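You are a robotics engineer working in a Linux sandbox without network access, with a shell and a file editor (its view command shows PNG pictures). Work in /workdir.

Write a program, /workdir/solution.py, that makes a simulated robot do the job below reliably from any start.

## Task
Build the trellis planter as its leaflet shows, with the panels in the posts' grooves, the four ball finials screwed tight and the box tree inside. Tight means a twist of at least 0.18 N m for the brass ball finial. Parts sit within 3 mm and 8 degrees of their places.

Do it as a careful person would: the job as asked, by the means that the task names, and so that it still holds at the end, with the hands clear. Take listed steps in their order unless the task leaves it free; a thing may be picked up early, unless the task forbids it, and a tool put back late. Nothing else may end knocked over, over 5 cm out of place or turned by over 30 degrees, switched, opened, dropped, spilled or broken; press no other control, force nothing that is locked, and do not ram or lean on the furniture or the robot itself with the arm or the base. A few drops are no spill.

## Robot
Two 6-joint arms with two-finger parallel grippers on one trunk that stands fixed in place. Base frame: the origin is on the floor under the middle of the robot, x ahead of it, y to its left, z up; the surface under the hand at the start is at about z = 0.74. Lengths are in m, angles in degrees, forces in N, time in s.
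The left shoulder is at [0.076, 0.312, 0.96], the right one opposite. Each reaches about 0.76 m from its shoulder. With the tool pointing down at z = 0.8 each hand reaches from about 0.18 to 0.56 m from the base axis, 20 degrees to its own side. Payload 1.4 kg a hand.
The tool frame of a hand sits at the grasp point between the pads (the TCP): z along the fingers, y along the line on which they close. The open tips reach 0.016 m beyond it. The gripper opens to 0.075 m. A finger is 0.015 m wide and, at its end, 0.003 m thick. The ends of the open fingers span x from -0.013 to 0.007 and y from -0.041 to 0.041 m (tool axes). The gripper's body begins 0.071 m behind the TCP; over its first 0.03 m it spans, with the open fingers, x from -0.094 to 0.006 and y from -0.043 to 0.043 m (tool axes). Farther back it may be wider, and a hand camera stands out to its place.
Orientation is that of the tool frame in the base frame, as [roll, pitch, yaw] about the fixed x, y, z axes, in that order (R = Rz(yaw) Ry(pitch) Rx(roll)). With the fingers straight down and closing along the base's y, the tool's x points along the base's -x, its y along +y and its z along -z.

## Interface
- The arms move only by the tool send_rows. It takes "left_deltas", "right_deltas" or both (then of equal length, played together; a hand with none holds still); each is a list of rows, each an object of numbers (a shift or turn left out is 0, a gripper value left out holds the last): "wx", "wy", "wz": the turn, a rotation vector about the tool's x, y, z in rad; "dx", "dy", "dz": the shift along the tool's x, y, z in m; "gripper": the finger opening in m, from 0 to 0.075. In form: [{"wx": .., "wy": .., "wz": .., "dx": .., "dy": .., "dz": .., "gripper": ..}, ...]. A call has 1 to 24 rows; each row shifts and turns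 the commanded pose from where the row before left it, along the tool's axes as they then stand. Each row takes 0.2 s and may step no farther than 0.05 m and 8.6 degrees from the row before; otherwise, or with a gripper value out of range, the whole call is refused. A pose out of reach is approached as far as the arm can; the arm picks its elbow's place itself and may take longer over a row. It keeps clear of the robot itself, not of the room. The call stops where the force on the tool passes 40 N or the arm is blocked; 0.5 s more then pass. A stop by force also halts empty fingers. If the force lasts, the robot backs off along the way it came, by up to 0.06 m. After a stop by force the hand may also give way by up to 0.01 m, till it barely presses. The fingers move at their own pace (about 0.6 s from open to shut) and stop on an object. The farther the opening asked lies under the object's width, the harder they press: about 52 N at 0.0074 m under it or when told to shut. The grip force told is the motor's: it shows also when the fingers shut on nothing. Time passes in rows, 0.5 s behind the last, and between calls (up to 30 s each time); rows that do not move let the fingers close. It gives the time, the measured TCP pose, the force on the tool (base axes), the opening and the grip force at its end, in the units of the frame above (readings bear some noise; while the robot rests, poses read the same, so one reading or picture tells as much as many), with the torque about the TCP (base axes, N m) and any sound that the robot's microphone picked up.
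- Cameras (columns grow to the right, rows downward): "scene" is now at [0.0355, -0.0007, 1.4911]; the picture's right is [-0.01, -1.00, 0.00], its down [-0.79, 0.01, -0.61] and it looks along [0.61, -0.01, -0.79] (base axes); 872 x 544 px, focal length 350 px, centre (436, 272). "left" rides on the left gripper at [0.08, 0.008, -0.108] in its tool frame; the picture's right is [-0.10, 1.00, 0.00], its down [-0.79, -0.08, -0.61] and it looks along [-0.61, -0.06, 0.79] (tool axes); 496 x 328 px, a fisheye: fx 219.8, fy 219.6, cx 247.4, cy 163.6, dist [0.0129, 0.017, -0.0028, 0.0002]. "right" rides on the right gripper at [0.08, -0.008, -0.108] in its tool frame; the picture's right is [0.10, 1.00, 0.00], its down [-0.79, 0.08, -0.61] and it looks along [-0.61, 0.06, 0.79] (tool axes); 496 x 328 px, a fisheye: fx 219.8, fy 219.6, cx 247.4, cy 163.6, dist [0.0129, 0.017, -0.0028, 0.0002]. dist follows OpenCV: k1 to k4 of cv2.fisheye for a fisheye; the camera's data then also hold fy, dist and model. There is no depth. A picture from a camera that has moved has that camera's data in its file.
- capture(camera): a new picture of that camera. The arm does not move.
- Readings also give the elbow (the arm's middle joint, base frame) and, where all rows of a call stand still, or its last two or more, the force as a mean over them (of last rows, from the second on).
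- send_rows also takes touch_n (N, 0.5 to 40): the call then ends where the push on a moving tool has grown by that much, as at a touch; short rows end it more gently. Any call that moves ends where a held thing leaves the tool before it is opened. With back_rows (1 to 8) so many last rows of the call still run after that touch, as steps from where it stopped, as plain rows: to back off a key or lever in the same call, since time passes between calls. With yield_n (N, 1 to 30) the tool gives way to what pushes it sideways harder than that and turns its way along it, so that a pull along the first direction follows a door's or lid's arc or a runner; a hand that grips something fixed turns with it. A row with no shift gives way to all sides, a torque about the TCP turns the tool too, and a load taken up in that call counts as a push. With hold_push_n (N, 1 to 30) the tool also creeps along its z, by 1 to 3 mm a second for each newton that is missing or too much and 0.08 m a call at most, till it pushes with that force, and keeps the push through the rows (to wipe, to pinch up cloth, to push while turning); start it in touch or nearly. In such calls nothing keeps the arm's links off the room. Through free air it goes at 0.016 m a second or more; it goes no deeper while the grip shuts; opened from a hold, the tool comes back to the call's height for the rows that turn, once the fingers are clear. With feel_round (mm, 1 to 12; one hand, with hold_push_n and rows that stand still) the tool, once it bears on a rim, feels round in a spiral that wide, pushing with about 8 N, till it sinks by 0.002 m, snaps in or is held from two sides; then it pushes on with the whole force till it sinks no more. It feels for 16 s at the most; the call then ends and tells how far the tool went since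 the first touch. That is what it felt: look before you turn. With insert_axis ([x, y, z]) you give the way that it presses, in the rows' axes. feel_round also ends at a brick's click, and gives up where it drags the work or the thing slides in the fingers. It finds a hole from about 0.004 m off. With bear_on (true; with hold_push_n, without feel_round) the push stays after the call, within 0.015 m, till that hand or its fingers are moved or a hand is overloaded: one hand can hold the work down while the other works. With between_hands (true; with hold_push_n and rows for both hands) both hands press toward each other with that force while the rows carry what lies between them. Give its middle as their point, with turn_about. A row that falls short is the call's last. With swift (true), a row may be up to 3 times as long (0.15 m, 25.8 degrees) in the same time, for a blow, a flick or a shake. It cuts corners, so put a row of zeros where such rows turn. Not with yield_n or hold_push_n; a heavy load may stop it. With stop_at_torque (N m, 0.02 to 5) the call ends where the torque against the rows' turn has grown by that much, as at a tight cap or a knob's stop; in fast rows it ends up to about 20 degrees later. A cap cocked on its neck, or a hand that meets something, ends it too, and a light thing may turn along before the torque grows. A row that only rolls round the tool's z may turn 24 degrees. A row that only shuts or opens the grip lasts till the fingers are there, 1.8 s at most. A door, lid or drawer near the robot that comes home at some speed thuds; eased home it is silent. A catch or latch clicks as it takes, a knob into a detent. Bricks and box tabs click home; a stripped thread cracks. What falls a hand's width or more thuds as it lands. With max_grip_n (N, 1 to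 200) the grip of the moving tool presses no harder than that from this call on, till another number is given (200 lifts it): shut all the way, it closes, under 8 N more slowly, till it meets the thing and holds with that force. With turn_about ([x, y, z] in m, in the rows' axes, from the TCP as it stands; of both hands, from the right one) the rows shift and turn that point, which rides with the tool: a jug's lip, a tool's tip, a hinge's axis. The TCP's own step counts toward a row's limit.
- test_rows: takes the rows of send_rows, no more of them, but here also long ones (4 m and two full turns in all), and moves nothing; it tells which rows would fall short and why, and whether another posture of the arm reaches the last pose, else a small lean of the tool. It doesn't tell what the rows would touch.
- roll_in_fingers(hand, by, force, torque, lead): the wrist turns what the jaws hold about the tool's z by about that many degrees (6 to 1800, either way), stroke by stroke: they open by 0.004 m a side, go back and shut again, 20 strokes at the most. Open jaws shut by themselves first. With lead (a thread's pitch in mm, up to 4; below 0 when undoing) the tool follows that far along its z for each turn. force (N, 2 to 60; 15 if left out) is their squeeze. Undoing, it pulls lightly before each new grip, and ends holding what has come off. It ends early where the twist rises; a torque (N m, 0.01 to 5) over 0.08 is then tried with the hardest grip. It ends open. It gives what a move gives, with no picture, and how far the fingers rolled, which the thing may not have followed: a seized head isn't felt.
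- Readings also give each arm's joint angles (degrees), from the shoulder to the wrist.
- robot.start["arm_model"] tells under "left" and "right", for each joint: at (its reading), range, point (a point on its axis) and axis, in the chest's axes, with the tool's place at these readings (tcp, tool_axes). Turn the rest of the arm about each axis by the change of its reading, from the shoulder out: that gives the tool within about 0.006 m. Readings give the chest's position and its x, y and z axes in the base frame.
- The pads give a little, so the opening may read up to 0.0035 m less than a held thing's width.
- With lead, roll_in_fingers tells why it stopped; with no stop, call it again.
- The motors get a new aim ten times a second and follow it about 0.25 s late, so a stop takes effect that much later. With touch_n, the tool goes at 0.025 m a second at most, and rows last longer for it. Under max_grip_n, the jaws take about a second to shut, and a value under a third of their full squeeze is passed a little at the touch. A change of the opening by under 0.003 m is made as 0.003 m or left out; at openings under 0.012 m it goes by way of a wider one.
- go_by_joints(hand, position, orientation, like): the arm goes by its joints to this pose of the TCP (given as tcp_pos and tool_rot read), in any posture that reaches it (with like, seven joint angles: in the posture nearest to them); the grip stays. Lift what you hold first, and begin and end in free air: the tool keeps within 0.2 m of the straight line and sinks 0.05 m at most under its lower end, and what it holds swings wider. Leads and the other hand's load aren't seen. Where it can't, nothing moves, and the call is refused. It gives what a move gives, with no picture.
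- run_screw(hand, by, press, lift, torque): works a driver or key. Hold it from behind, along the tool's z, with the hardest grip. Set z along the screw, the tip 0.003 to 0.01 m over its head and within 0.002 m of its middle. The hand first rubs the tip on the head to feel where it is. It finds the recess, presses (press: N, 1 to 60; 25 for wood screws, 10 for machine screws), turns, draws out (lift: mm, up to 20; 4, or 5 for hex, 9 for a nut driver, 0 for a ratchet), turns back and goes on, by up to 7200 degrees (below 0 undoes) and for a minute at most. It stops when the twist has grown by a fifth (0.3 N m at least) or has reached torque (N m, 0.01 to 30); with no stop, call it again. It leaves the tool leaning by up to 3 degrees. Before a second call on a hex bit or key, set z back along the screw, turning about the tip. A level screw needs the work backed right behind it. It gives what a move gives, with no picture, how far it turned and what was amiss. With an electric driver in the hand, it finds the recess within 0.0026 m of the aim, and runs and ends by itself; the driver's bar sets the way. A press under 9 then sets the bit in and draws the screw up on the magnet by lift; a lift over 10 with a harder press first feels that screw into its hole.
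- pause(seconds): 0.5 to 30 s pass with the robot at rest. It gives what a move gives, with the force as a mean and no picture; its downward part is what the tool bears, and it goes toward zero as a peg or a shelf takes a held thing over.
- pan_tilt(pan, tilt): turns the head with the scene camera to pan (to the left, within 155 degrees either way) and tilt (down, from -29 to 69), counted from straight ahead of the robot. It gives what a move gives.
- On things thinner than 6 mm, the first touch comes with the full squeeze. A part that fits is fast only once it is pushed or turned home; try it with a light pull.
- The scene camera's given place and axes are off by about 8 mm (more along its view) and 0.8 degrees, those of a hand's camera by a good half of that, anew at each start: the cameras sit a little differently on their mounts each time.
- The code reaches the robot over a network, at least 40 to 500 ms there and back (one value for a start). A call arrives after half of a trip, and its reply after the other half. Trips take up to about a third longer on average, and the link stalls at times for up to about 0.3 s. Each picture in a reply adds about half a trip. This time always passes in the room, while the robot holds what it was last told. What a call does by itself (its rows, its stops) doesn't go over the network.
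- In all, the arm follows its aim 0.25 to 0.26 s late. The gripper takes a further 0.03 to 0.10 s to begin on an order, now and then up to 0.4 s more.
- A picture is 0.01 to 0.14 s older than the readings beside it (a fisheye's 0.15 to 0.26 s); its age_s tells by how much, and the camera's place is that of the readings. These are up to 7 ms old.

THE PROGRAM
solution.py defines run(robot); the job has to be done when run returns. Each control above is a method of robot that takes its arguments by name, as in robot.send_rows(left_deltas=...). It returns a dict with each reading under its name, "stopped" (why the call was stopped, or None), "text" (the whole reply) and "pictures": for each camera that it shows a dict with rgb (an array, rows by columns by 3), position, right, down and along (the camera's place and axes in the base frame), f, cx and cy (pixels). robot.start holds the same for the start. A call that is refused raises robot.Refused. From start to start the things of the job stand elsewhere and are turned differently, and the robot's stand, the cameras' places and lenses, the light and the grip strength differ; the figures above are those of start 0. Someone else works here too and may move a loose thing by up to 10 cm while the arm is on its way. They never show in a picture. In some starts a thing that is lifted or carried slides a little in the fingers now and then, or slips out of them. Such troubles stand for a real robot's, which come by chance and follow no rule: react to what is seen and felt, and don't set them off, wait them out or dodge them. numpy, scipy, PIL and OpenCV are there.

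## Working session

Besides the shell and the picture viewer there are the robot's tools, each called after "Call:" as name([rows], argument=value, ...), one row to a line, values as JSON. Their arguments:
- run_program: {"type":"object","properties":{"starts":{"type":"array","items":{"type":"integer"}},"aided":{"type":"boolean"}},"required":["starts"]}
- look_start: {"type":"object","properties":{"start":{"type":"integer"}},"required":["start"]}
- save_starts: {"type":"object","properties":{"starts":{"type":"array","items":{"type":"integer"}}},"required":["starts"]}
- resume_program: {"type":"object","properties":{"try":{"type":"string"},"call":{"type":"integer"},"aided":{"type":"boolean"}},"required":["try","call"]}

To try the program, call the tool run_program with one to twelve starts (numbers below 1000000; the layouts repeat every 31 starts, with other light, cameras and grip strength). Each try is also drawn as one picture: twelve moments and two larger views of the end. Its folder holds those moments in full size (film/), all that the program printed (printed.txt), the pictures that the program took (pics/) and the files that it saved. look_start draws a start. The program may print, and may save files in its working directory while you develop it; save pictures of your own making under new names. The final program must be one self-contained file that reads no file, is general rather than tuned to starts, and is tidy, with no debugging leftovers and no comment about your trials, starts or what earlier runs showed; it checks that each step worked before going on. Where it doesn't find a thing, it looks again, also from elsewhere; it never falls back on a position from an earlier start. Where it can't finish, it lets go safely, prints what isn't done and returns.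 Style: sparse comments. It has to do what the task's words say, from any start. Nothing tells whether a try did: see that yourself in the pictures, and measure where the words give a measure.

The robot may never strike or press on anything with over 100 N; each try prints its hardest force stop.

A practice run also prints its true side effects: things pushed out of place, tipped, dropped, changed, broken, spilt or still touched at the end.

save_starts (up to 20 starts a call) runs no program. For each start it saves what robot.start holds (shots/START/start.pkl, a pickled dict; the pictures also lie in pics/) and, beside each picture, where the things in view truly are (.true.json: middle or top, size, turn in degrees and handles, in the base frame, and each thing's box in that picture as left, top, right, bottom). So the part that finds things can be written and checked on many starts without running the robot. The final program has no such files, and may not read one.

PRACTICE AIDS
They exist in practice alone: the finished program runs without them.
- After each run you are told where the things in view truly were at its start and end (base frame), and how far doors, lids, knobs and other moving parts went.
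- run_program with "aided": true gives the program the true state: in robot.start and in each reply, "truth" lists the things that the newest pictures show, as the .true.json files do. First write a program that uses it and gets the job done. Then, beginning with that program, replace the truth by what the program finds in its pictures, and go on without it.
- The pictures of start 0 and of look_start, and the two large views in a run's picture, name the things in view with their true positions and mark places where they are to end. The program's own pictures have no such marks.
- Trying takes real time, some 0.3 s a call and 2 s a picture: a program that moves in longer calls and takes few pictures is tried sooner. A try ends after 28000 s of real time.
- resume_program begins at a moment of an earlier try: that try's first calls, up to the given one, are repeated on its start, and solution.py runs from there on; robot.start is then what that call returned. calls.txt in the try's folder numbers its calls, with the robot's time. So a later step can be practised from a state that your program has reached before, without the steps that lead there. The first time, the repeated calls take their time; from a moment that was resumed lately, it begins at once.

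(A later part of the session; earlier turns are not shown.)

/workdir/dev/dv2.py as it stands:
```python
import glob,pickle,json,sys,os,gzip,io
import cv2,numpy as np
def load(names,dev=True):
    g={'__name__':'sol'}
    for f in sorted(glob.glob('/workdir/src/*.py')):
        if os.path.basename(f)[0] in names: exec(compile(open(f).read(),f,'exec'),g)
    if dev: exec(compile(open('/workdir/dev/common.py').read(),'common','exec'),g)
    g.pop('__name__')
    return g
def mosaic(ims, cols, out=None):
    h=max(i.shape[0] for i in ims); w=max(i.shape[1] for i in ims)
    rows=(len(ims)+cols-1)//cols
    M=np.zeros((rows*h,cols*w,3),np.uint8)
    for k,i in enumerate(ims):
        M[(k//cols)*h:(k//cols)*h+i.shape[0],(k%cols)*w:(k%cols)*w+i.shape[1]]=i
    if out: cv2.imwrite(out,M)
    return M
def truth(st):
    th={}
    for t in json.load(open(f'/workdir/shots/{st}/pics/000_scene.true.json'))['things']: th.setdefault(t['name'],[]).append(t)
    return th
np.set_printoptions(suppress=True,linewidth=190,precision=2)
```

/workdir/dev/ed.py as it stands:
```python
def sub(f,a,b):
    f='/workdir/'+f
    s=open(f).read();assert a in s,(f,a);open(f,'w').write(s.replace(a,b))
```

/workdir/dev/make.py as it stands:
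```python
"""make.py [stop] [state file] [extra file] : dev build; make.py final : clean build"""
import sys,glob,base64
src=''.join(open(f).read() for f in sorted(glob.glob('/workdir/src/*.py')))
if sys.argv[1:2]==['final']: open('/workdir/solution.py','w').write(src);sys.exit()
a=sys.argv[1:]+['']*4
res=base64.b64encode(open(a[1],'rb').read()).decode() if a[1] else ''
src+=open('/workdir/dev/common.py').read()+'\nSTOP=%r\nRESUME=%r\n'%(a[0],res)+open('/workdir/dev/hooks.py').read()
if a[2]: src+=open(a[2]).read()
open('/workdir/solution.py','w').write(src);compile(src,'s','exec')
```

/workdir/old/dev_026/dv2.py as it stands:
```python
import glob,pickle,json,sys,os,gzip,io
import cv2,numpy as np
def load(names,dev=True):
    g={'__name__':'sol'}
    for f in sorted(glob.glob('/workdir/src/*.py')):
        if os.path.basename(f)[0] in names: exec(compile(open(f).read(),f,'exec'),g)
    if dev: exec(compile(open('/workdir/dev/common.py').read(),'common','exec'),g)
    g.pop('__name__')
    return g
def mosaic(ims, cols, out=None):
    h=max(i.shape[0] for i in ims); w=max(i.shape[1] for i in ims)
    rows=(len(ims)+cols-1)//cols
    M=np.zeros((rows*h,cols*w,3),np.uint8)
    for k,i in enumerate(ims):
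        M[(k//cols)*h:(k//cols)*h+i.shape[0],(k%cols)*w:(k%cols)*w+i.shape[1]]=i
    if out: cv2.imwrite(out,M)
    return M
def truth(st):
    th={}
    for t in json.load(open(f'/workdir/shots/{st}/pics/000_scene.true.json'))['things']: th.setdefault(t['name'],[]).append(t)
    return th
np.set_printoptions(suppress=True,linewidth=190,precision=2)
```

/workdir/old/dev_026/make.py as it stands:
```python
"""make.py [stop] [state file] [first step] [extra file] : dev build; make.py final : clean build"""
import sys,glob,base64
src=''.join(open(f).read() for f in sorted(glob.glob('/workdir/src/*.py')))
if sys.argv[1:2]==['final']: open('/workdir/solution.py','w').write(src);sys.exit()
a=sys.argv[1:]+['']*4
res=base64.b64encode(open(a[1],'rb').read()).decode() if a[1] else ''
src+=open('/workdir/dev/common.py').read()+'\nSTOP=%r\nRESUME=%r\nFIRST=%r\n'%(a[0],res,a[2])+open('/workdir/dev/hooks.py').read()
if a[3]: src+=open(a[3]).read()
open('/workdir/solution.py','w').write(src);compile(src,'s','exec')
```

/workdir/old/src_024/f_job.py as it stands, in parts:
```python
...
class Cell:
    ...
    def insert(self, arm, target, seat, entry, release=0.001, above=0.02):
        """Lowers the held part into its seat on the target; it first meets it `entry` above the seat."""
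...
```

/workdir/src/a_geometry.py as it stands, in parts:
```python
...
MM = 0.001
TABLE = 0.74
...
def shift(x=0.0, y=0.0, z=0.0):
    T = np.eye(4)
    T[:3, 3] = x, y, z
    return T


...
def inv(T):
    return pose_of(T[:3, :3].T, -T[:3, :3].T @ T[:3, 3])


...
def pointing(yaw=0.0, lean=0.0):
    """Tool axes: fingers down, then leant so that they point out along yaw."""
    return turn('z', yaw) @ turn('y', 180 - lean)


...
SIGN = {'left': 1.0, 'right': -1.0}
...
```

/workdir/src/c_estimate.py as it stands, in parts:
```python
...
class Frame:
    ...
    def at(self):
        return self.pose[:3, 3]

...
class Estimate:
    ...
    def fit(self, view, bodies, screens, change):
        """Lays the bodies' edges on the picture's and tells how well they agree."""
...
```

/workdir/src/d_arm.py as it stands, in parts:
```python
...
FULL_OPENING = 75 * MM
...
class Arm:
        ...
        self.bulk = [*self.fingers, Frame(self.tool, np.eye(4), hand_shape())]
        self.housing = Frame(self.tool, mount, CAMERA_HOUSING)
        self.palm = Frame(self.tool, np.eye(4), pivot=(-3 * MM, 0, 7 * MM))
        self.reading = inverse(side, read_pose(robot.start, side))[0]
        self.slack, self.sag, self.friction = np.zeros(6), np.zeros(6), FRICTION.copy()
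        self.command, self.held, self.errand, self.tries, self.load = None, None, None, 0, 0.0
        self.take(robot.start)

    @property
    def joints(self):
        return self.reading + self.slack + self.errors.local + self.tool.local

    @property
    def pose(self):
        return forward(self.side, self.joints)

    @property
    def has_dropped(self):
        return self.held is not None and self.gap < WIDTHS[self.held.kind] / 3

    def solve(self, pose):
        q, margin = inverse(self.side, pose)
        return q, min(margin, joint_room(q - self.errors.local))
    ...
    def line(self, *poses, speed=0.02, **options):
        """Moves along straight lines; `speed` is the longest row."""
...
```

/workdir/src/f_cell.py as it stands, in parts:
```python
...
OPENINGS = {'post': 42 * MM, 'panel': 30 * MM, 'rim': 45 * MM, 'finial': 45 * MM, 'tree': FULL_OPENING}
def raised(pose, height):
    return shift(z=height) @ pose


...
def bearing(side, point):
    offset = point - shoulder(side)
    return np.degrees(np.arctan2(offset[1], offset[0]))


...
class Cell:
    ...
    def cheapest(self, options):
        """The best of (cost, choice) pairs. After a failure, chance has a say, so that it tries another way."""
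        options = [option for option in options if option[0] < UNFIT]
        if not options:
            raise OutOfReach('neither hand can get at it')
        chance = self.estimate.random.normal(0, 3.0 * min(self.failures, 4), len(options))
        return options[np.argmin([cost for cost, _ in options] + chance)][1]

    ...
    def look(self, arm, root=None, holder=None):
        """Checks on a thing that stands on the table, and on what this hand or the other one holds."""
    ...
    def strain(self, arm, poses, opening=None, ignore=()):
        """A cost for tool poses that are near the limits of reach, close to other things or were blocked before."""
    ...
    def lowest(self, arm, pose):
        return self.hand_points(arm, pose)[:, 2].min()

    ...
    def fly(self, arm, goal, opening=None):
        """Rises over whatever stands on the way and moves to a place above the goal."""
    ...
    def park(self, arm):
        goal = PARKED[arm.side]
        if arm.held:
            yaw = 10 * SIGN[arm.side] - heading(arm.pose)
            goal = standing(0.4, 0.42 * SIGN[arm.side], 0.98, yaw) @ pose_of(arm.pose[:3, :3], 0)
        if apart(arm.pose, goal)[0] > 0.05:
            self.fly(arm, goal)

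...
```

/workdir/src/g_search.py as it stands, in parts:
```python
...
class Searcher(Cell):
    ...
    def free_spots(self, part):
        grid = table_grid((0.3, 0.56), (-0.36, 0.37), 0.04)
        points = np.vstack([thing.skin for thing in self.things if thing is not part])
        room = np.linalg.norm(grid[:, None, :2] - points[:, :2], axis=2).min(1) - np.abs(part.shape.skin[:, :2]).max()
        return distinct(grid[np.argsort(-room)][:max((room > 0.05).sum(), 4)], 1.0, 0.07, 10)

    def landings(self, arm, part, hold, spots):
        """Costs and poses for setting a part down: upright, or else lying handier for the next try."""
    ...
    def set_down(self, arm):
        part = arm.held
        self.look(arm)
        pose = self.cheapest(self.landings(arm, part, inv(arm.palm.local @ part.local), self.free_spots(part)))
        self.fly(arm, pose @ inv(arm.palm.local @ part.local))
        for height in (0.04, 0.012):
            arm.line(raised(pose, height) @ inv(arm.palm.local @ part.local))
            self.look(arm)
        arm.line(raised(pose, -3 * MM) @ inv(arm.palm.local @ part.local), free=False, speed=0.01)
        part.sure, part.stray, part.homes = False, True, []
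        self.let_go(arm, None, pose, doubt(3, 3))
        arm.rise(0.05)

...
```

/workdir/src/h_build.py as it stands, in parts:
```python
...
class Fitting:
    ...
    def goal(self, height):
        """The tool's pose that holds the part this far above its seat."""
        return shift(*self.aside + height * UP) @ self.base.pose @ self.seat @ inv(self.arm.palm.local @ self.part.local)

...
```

View /workdir/v/a.png

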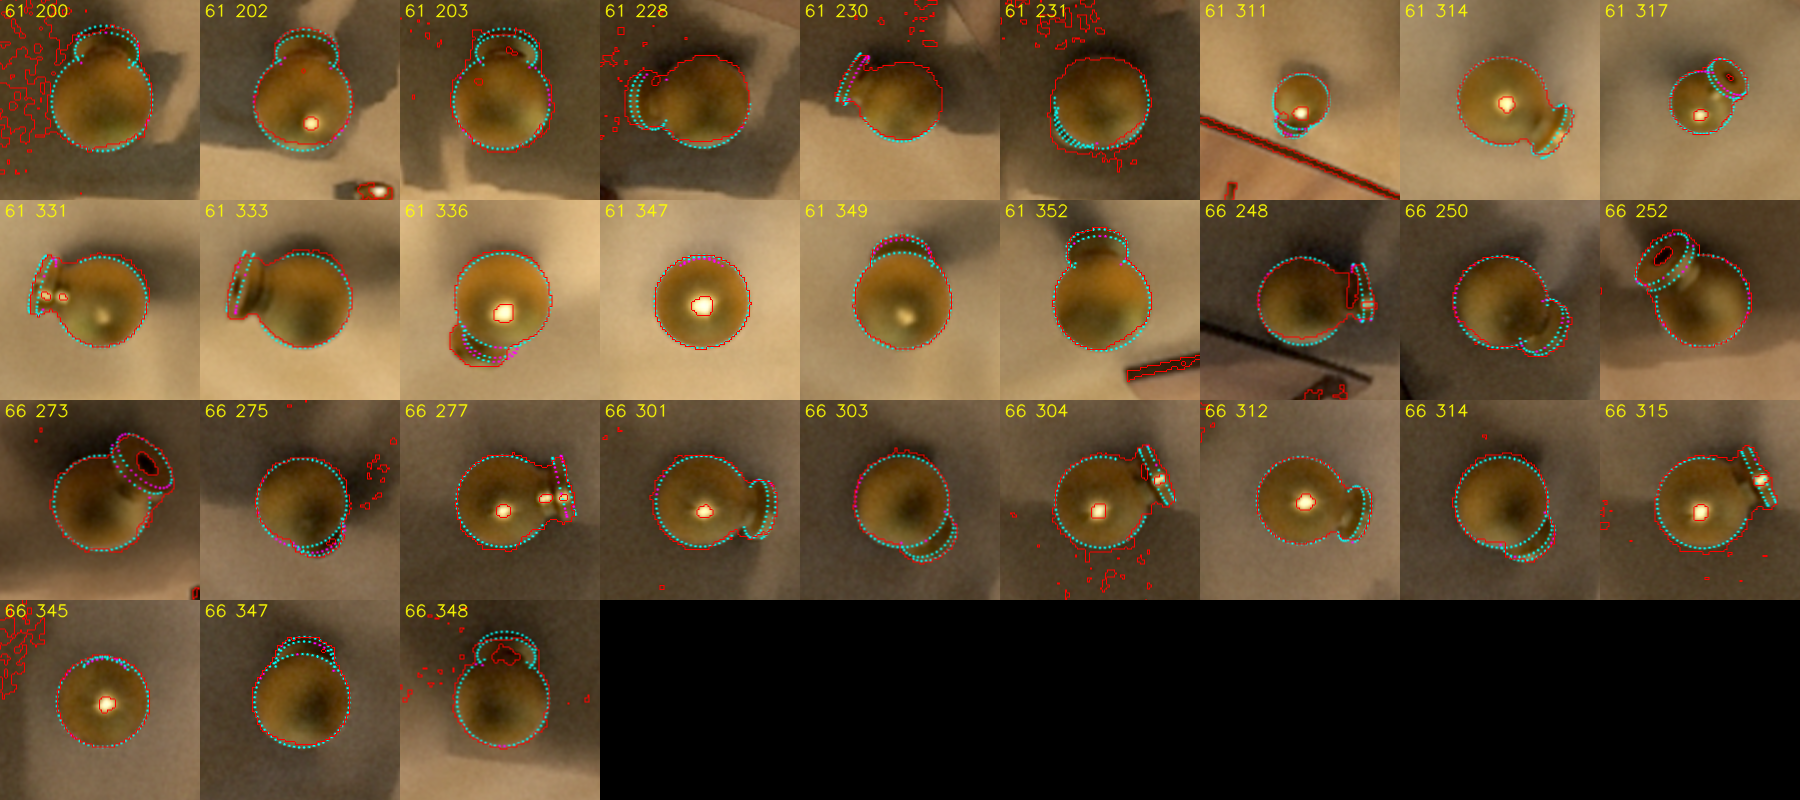

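```bash
cd /workdir; cat > /tmp/e4.py <<'E'
import sys;sys.path.insert(0,'/workdir/dev')
from ed import sub
sub('src/g_search.py','''        part = arm.held
        self.look(arm)
        pose = self.cheapest(self.landings(arm, part, inv(arm.palm.local @ part.local), self.free_spots(part)))
        self.fly(arm, pose @ inv(arm.palm.local @ part.local))
        for height in (0.04, 0.012):
            arm.line(raised(pose, height) @ inv(arm.palm.local @ part.local))
            self.look(arm)
        arm.line(raised(pose, -3 * MM) @ inv(arm.palm.local @ part.local), free=False, speed=0.01)
''','''        """Puts the held part on a free spot of the table, if need be just as it hangs."""
        part, spots = arm.held, self.free_spots(arm.held)
        options = list(self.landings(arm, part, arm.hold, spots))
        for spot in spots:
            tool = shift(*spot) @ pointing(bearing(arm.side, spot), 15)
            tool = raised(tool, TABLE - self.lowest(arm, tool))
            options.append((500 + self.strain(arm, [tool], OPENINGS[part.kind]), tool @ inv(arm.hold)))
        pose = self.cheapest(options)
        self.fly(arm, pose @ arm.hold)
        for height in (0.04, 0.012):
            arm.line(raised(pose, height) @ arm.hold)
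            with suppress(Trouble):
                self.look(arm)
        arm.line(raised(pose, -3 * MM) @ arm.hold, free=False, speed=0.01)
''')
sub('src/d_arm.py','''    @property
    def has_dropped(self):''','''    @property
    def hold(self):
        """The tool's pose in the frame of the part that it holds."""
        return inv(self.palm.local @ self.held.local)

    @property
    def has_dropped(self):''')
sub('src/h_build.py','self.seat @ inv(self.arm.palm.local @ self.part.local)','self.seat @ self.arm.hold')
E
python /tmp/e4.py; cat > dev/x_res.py <<'E'

def scenario(job):
    job.balked=getattr(job,'balked',[])
E
python dev/make.py fetch_rim runs/029_start65/state_0241.bin dev/x_res.py
```

```text
(no output)
```

Call:
resume_program(try="029_start65", call=241, aided=true)

```text
start 65: the program ran to its end; ended at 786 s after 143 calls; force stops 0; side effects: none; picture: runs/030_start65/film.png
truly, at the start (base frame, m): slate base middle [0.56, 0.013, 0.807], turned -125.0 degrees; grooved corner post middle [0.405, 0.21, 0.791], turned -73.0 degrees; trellis panel middle [0.367, 0.334, 0.792], turned -73.0 degrees; grooved corner post middle [0.46, 0.227, 0.791], turned 17.0 degrees; trellis panel middle [0.422, 0.351, 0.792], turned -73.0 degrees; grooved corner post middle [0.516, 0.244, 0.791], turned 107.0 degrees; trellis panel middle [0.478, 0.368, 0.792], turned -73.0 degrees; grooved corner post middle [0.571, 0.261, 0.791], turned -163.0 degrees; trellis panel middle [0.533, 0.385, 0.792], turned -73.0 degrees; square top rim middle [0.519, -0.192, 0.762], turned -93.0 degrees; potted box tree middle [0.67, -0.228, 0.838], turned -82.0 degrees; brass ball finial middle [0.331, -0.173, 0.756], turned -112.0 degrees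; brass ball finial middle [0.401, -0.379, 0.756], turned -76.0 degrees; brass ball finial middle [0.499, -0.311, 0.756], turned -100.0 degrees; brass ball finial middle [0.503, -0.376, 0.756], turned -128.0 degrees; glass drip pan middle [0.483, 0.555, 0.75], turned -90.0 degrees
truly, at the end (base frame, m): slate base middle [0.32, 0.017, 0.807], turned -95.0 degrees; grooved corner post middle [0.268, 0.078, 0.809], turned -95.0 degrees; trellis panel middle [0.324, 0.072, 0.808], turned -5.0 degrees; grooved corner post middle [0.259, -0.034, 0.809], turned -6.0 degrees; trellis panel middle [0.264, 0.022, 0.808], turned -94.0 degrees; grooved corner post middle [0.38, 0.069, 0.809], turned 175.0 degrees; trellis panel middle [0.374, 0.013, 0.808], turned -95.0 degrees; grooved corner post middle [0.37, -0.043, 0.809], turned 84.0 degrees; trellis panel middle [0.314, -0.038, 0.808], turned -4.0 degrees; square top rim middle [0.519, -0.192, 0.762], turned -93.0 degrees; potted box tree middle [0.67, -0.228, 0.838], turned -82.0 degrees; brass ball finial middle [0.331, -0.173, 0.756], turned -112.0 degrees; brass ball finial middle [0.401, -0.379, 0.756], turned -76.0 degrees; brass ball finial middle [0.499, -0.311, 0.756], turned -100.0 degrees; brass ball finial middle [0.503, -0.376, 0.756], turned -128.0 degrees; rim rest middle [0.519, -0.192, 0.748], turned -93.0 degrees
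reached fetch_rim/8 troubles [] 0 cpu 45
```

```bash
cd /workdir; grep -v "^   look.*\(base\|rack\)" runs/030_start65/log.txt | cut -c1-140 | head -110
```

```text
== fetch_panel/4 call 241 t 0 real 0
cost 2 of 42
way left panel [375.4 334.2 750.0 | 0.2 0.1 -73.2] tool [373.5 339.5 831.3 | 179.7 9.9 106.8]
settled left [0.3 0.7 0.2] q [ -5.  18. 118.  42.  80. -77.]
   look 504 call 252 panel 0.90 moved [-0.9  0.5  0.2] [ 0.3  0.  -0.5] (0.2s)
gap 0.0049
== slide_in/4 call 252 t 499 real 18
cost 8 of 20
   look 506 call 258 panel 0.60 moved [-0.3  0.   0.1] [0.1 0.1 0.2] (0.0s)
   look 508 call 259 panel 0.85 moved [ 1.4  0.2 -0.5] [ 0.  -0.2 -0. ] (0.2s)
   look 509 call 259 panel 0.85 moved [0. 0. 0.] [0. 0. 0.] (0.2s)
seen [0. 0.] [  0.1  -1.1 119.9] tilt 0.0 TRUE [-53.1  -0.6 144.5] yaw 1 tilt 0
   look 511 call 261 panel 0.59 moved [-0.1  0.1  0. ] [ 0.1 -0.   0.1] (0.1s)
   look 513 call 262 panel 0.77 moved [-0.2 -0.  -0.5] [-0.   0.1  0. ] (0.1s)
   look 514 call 262 panel 0.78 moved [0. 0. 0.] [0. 0. 0.] (0.2s)
seen [0. 0.] [-0.7 -0.5 97.7] tilt 0.1 TRUE [-54.1  -1.7 122.5] yaw 0 tilt 0
   look 516 call 264 panel 0.70 moved [-0.   0.2  0. ] [0.1 0.  0.1] (0.1s)
   look 518 call 265 panel 0.67 moved [ 0.6  0.  -0.4] [ 0.  -0.2  0. ] (0.1s)
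   look 519 call 265 panel 0.68 moved [0. 0. 0.] [0. 0. 0.] (0.2s)
   look 520 call 265 panel 0.72 moved [0. 0. 0.] [0. 0. 0.] (0.2s)
   look 521 call 265 panel 0.70 moved [0. 0. 0.] [0. 0. 0.] (0.3s)
seen [0. 0.] [ 0.4  0.4 76.1] tilt 0.1 TRUE [-55.2   0.2 100.5] yaw 0 tilt 0
down [0. 0.] [-0.4 -0.3  1.4] tilt 0.2 
seated panel [-0.0 -0.1 1.2 | 0.0 0.0 -0.1] TRUE [-55.1  -0.8  25.5] yaw 0 tilt 0
== fetch_panel/5 call 272 t 543 real 64
cost 2 of 42
way left panel [430.9 353.5 750.3 | 0.2 0.1 -72.7] tool [428.9 358.7 831.5 | 179.8 9.9 107.3]
settled left [-0.4  1.  -0.4] q [ -7.  29. 102.  47.  80. -80.]
   look 526 call 284 panel 0.86 moved [-0.1  0.6  0.4] [ 0.4  0.  -0.4] (0.2s)
gap 0.0049
== slide_in/5 call 284 t 571 real 82
cost 22 of 14
   look 528 call 291 panel 0.78 moved [-0.1 -0.3  0. ] [-0.3  0.  -0.3] (0.0s)
   look 531 call 292 panel 0.70 moved [ 1.3  1.8 -0.2] [ 0.1 -0.   0.1] (0.2s)
   look 532 call 292 panel 0.63 moved [0. 0. 0.] [0. 0. 0.] (0.2s)
   look 533 call 292 panel 0.69 moved [0. 0. 0.] [0. 0. 0.] (0.2s)
   look 534 call 292 panel 0.69 moved [0. 0. 0.] [0. 0. 0.] (0.3s)
seen [0. 0.] [ -0.5  -2.2 120.2] tilt 0.3 TRUE [  3.1 -58.  144.5] yaw 0 tilt 0
   look 536 call 294 panel 0.72 moved [-0.1 -0.2  0.1] [-0.2  0.  -0.1] (0.1s)
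   look 539 call 295 panel 0.72 moved [ 0.5  0.3 -0.6] [0.  0.  0.1] (0.1s)
   look 540 call 295 panel 0.73 moved [0. 0. 0.] [0. 0. 0.] (0.2s)
   look 541 call 295 panel 0.72 moved [0. 0. 0.] [0. 0. 0.] (0.2s)
   look 542 call 295 panel 0.72 moved [0. 0. 0.] [0. 0. 0.] (0.3s)
seen [0. 0.] [-1.2 -0.2 95.8] tilt 0.4 TRUE [  1.1 -58.1 120.5] yaw 1 tilt 1
   look 544 call 297 panel 0.70 moved [-0.1 -0.2  0. ] [-0.1  0.  -0.1] (0.1s)
   look 546 call 298 panel 0.65 moved [ 0.6  0.2 -0.1] [ 0.  -0.1  0.1] (0.1s)
   look 547 call 298 panel 0.64 moved [0. 0. 0.] [0. 0. 0.] (0.2s)
   look 548 call 298 panel 0.64 moved [0. 0. 0.] [0. 0. 0.] (0.2s)
   look 549 call 298 panel 0.64 moved [0. 0. 0.] [0. 0. 0.] (0.2s)
seen [0. 0.] [ 0.8 -0.5 77.3] tilt 0.4 TRUE [  0.9 -56.1 101.5] yaw 1 tilt 0
down [0. 0.] [ 0.3 -1.   1.8] tilt 0.5 
seated panel [-0.0 0.2 0.9 | -0.1 0.0 0.3] TRUE [ -0.1 -56.2  25.5] yaw 1 tilt 0
== fetch_panel/6 call 306 t 620 real 131
cost 4 of 28
way left panel [487.0 373.3 750.5 | 0.3 0.2 -72.4] tool [484.2 380.8 830.5 | 179.7 19.8 107.5]
settled left [0.1 1.6 0.8] q [-13.  39.  85.  54.  70. -85.]
   look 554 call 320 panel 0.76 moved [-0.3  0.5  0.3] [ 0.3  0.  -0.1] (0.2s)
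gap 0.0049
== slide_in/6 call 320 t 650 real 149
cost 12 of 21
   look 556 call 326 panel 0.61 moved [-0.1  0.   0.2] [-0.1 -0.   0.1] (0.0s)
   look 558 call 327 panel 0.87 moved [ 2.2  1.2 -0.3] [ 0.1  0.2 -0.1] (0.2s)
   look 559 call 327 panel 0.87 moved [0. 0. 0.] [0. 0. 0.] (0.2s)
seen [0. 0.] [  0.5  -0.3 118.7] tilt 0.2 TRUE [  1.2  55.3 143.5] yaw 1 tilt 1
   look 561 call 329 panel 0.68 moved [-0.   0.1 -0.1] [-0.  -0.1  0.1] (0.1s)
   look 563 call 330 panel 0.86 moved [0.7 0.4 0. ] [ 0.1 -0.  -0. ] (0.0s)
   look 564 call 330 panel 0.86 moved [0. 0. 0.] [0. 0. 0.] (0.2s)
seen [0. 0.] [-0.3 -1.3 96. ] tilt 0.5 TRUE [  1.3  54.3 120.5] yaw 0 tilt 1
   look 566 call 332 panel 0.59 moved [-0.1  0.1 -0. ] [ 0.  -0.  -0.1] (0.1s)
   look 568 call 333 panel 0.82 moved [ 0.2  0.3 -0.1] [ 0.1  0.1 -0. ] (0.1s)
   look 569 call 333 panel 0.83 moved [0. 0. 0.] [0. 0. 0.] (0.2s)
seen [0. 0.] [ 0.5 -0.8 77.7] tilt 0.2 TRUE [  1.2  55.3 101.5] yaw 0 tilt 0
down [0. 0.] [-0.2 -0.2  2.2] tilt 0.3 
seated panel [-0.0 -0.4 1.4 | 0.2 0.0 0.0] TRUE [-0.7 54.1 25.5] yaw 0 tilt 0
== fetch_panel/7 call 341 t 696 real 198
cost 7 of 28
way left panel [541.5 389.6 750.7 | 0.4 0.3 -72.4] tool [538.6 397.0 830.7 | 179.6 19.7 107.5]
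settled left [-0.1 -0.5 -0.3] q [-13.  54.  58.  65.  70. -85.]
   look 574 call 354 panel 0.77 moved [-1.8  0.1 -0.2] [0.1 0.5 0.1] (0.2s)
gap 0.0049
== slide_in/7 call 354 t 724 real 216
cost 9 of 11
   look 576 call 361 panel 0.53 moved [-0.1  0.   0. ] [-0.   0.  -0.1] (0.0s)
   look 578 call 362 panel 0.83 moved [-0.  -0.3  0.2] [-0.  -0.3 -0.1] (0.2s)
   look 579 call 362 panel 0.82 moved [0. 0. 0.] [0. 0. 0.] (0.2s)
seen [0. 0.] [ -1.4  -0.2 121.2] tilt 0.2 TRUE [ 56.4  -2.1 145.5] yaw 0 tilt 1
   look 581 call 364 panel 0.53 moved [0.  0.2 0. ] [ 0.1 -0.  -0.1] (0.1s)
   look 583 call 365 panel 0.76 moved [-0.9 -0.2 -0.1] [-0.   0.1 -0.1] (0.0s)
   look 584 call 365 panel 0.78 moved [0. 0. 0.] [0. 0. 0.] (0.2s)
seen [0. 0.] [-0.6 -0.5 94.7] tilt 0.3 TRUE [ 57.3  -1.  119.5] yaw 1 tilt 0
   look 586 call 367 panel 0.61 moved [-0.1 -0.4  0.1] [-0.2  0.1  0.2] (0.1s)
   look 588 call 368 panel 0.80 moved [-0.  -0.  -0.1] [-0.  0. -0.] (0.0s)
   look 589 call 368 panel 0.84 moved [-0.1 -0.  -0.1] [-0.   0.1 -0. ] (0.2s)
seen [0. 0.] [ 0.4  0.8 86.3] tilt 0.6 TRUE [ 55.1   0.8 111.5] yaw 1 tilt 0
missed [0. 0.] [ 0.4  0.8 86.3] tilt 0.6 TRUE [ 55.1   0.8 111.5] yaw 1 tilt 0
   look 591 call 370 panel 0.59 moved [0.1 0.2 0.1] [ 0.  -0.  -0.1] (0.1s)
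   look 593 call 371 panel 0.82 moved [ 0.3 -0.1 -0.2] [-0.  -0.1 -0. ] (0.0s)
   look 594 call 371 panel 0.82 moved [0. 0. 0.] [0. 0. 0.] (0.2s)
seen [-0.5 -0.5] [  1.8  -0.1 118.3] tilt 0.5 TRUE [ 56.1   0.9 142.5] yaw 1 tilt 0
   look 596 call 373 panel 0.55 moved [-0.1  0.1  0.1] [-0.   0.1 -0. ] (0.1s)
   look 598 call 374 panel 0.74 moved [-0.4 -0.1 -0.4] [-0. -0. -0.] (0.0s)
   look 599 call 374 panel 0.76 moved [0. 0. 0.] [0. 0. 0.] (0.2s)
   look 600 call 374 panel 0.76 moved [0. 0. 0.] [0. 0. 0.] (0.2s)
seen [-0.5 -0.5] [-0.6 -1.7 96.6] tilt 0.4 TRUE [ 58.3  -0.9 121.5] yaw 1 tilt 0
   look 602 call 376 panel 0.50 moved [0. 0. 0.] [0. 0. 0.] (0.1s)
   look 604 call 377 panel 0.69 moved [ 0.3 -0.1 -0.1] [-0.  -0.1 -0. ] (0.0s)
   look 605 call 377 panel 0.70 moved [0. 0. 0.] [0. 0. 0.] (0.2s)
   look 606 call 377 panel 0.75 moved [0. 0. 0.] [0. 0. 0.] (0.2s)
   look 607 call 377 panel 0.72 moved [0. 0. 0.] [0. 0. 0.] (0.3s)
seen [-0.5 -0.5] [-0.2  0.3 73. ] tilt 0.3 TRUE [56.2 -0.1 98.5] yaw 1 tilt 1
```

```bash
cd /workdir/dev; python show.py 030_start65 508 531 558 578 546 604 -s 1.9 -b 90,0,410,230 -c 3; grep "^   look 5\(29\|30\|37\|38\)" ../runs/030_start65/log.txt
```

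```text
   look 529 call 292 base+panel+post 0.56 moved [5.  3.1 2.7] [ 0.7 -0.2 -0.4] (0.7s)
   look 530 call 292 base+panel+post 0.58 moved [0. 0. 0.] [0. 0. 0.] (0.7s)
   look 537 call 295 base+panel+post 0.58 moved [ 0.   0.3 -0.3] [ 0.1  0.1 -0.2] (0.5s)
   look 538 call 295 base+panel+post 0.58 moved [0. 0. 0.] [0. 0. 0.] (0.7s)
```

View /workdir/v/a.png

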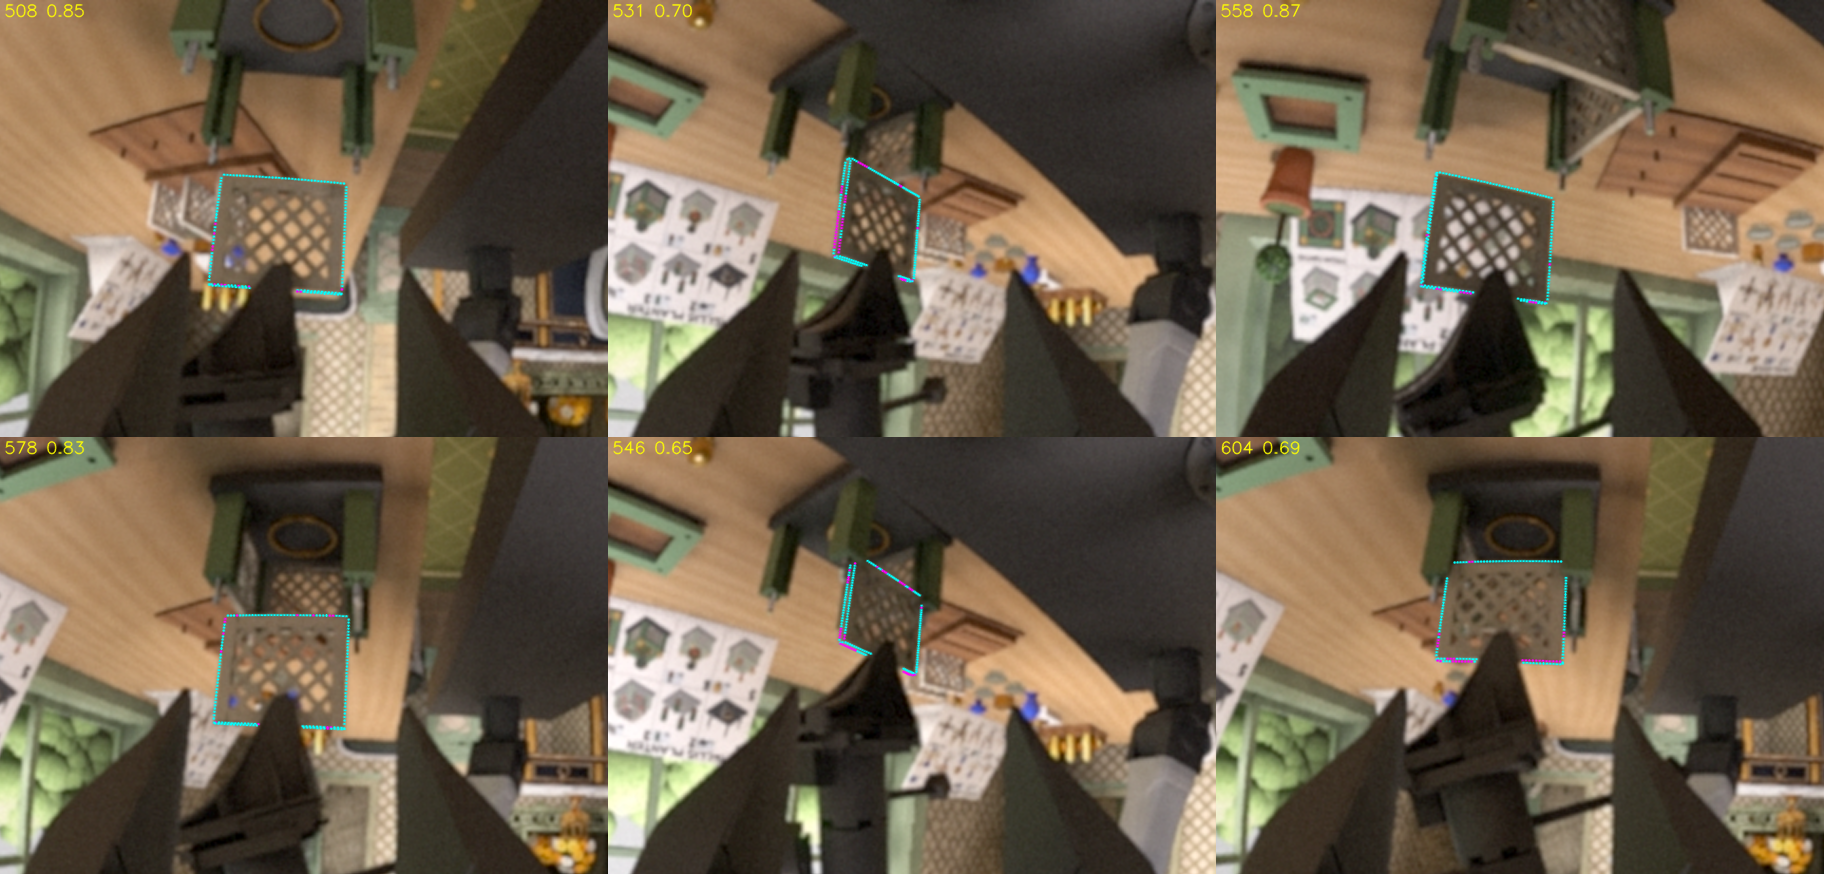

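```bash
cd /workdir; python - <<'E'
import sys;sys.path.insert(0,'/workdir/dev')
from ed import sub
sub('src/h_build.py','''        pose = self.cheapest(options)
        self.fly(arm, pose, FULL_OPENING)
        arm.line(pose)
        fit.watchers''','''        pose = self.cheapest(options)
        if fit.part.at[1] * SIGN[fit.arm.side] < 0.2:
            self.park(fit.arm)
        self.fly(arm, pose, FULL_OPENING)
        arm.line(pose)
        fit.watchers''')
E
cd dev; python dry.py 3 | cut -c1-200; cd ..; python dev/make.py
```

```text
3 calls 383 base [0.32 0.02] pulls 2 | 3 3 3 5 2 21 2 8 4 11 7 9 0 5 0 5 5 42 35 40 32 2 |  
```

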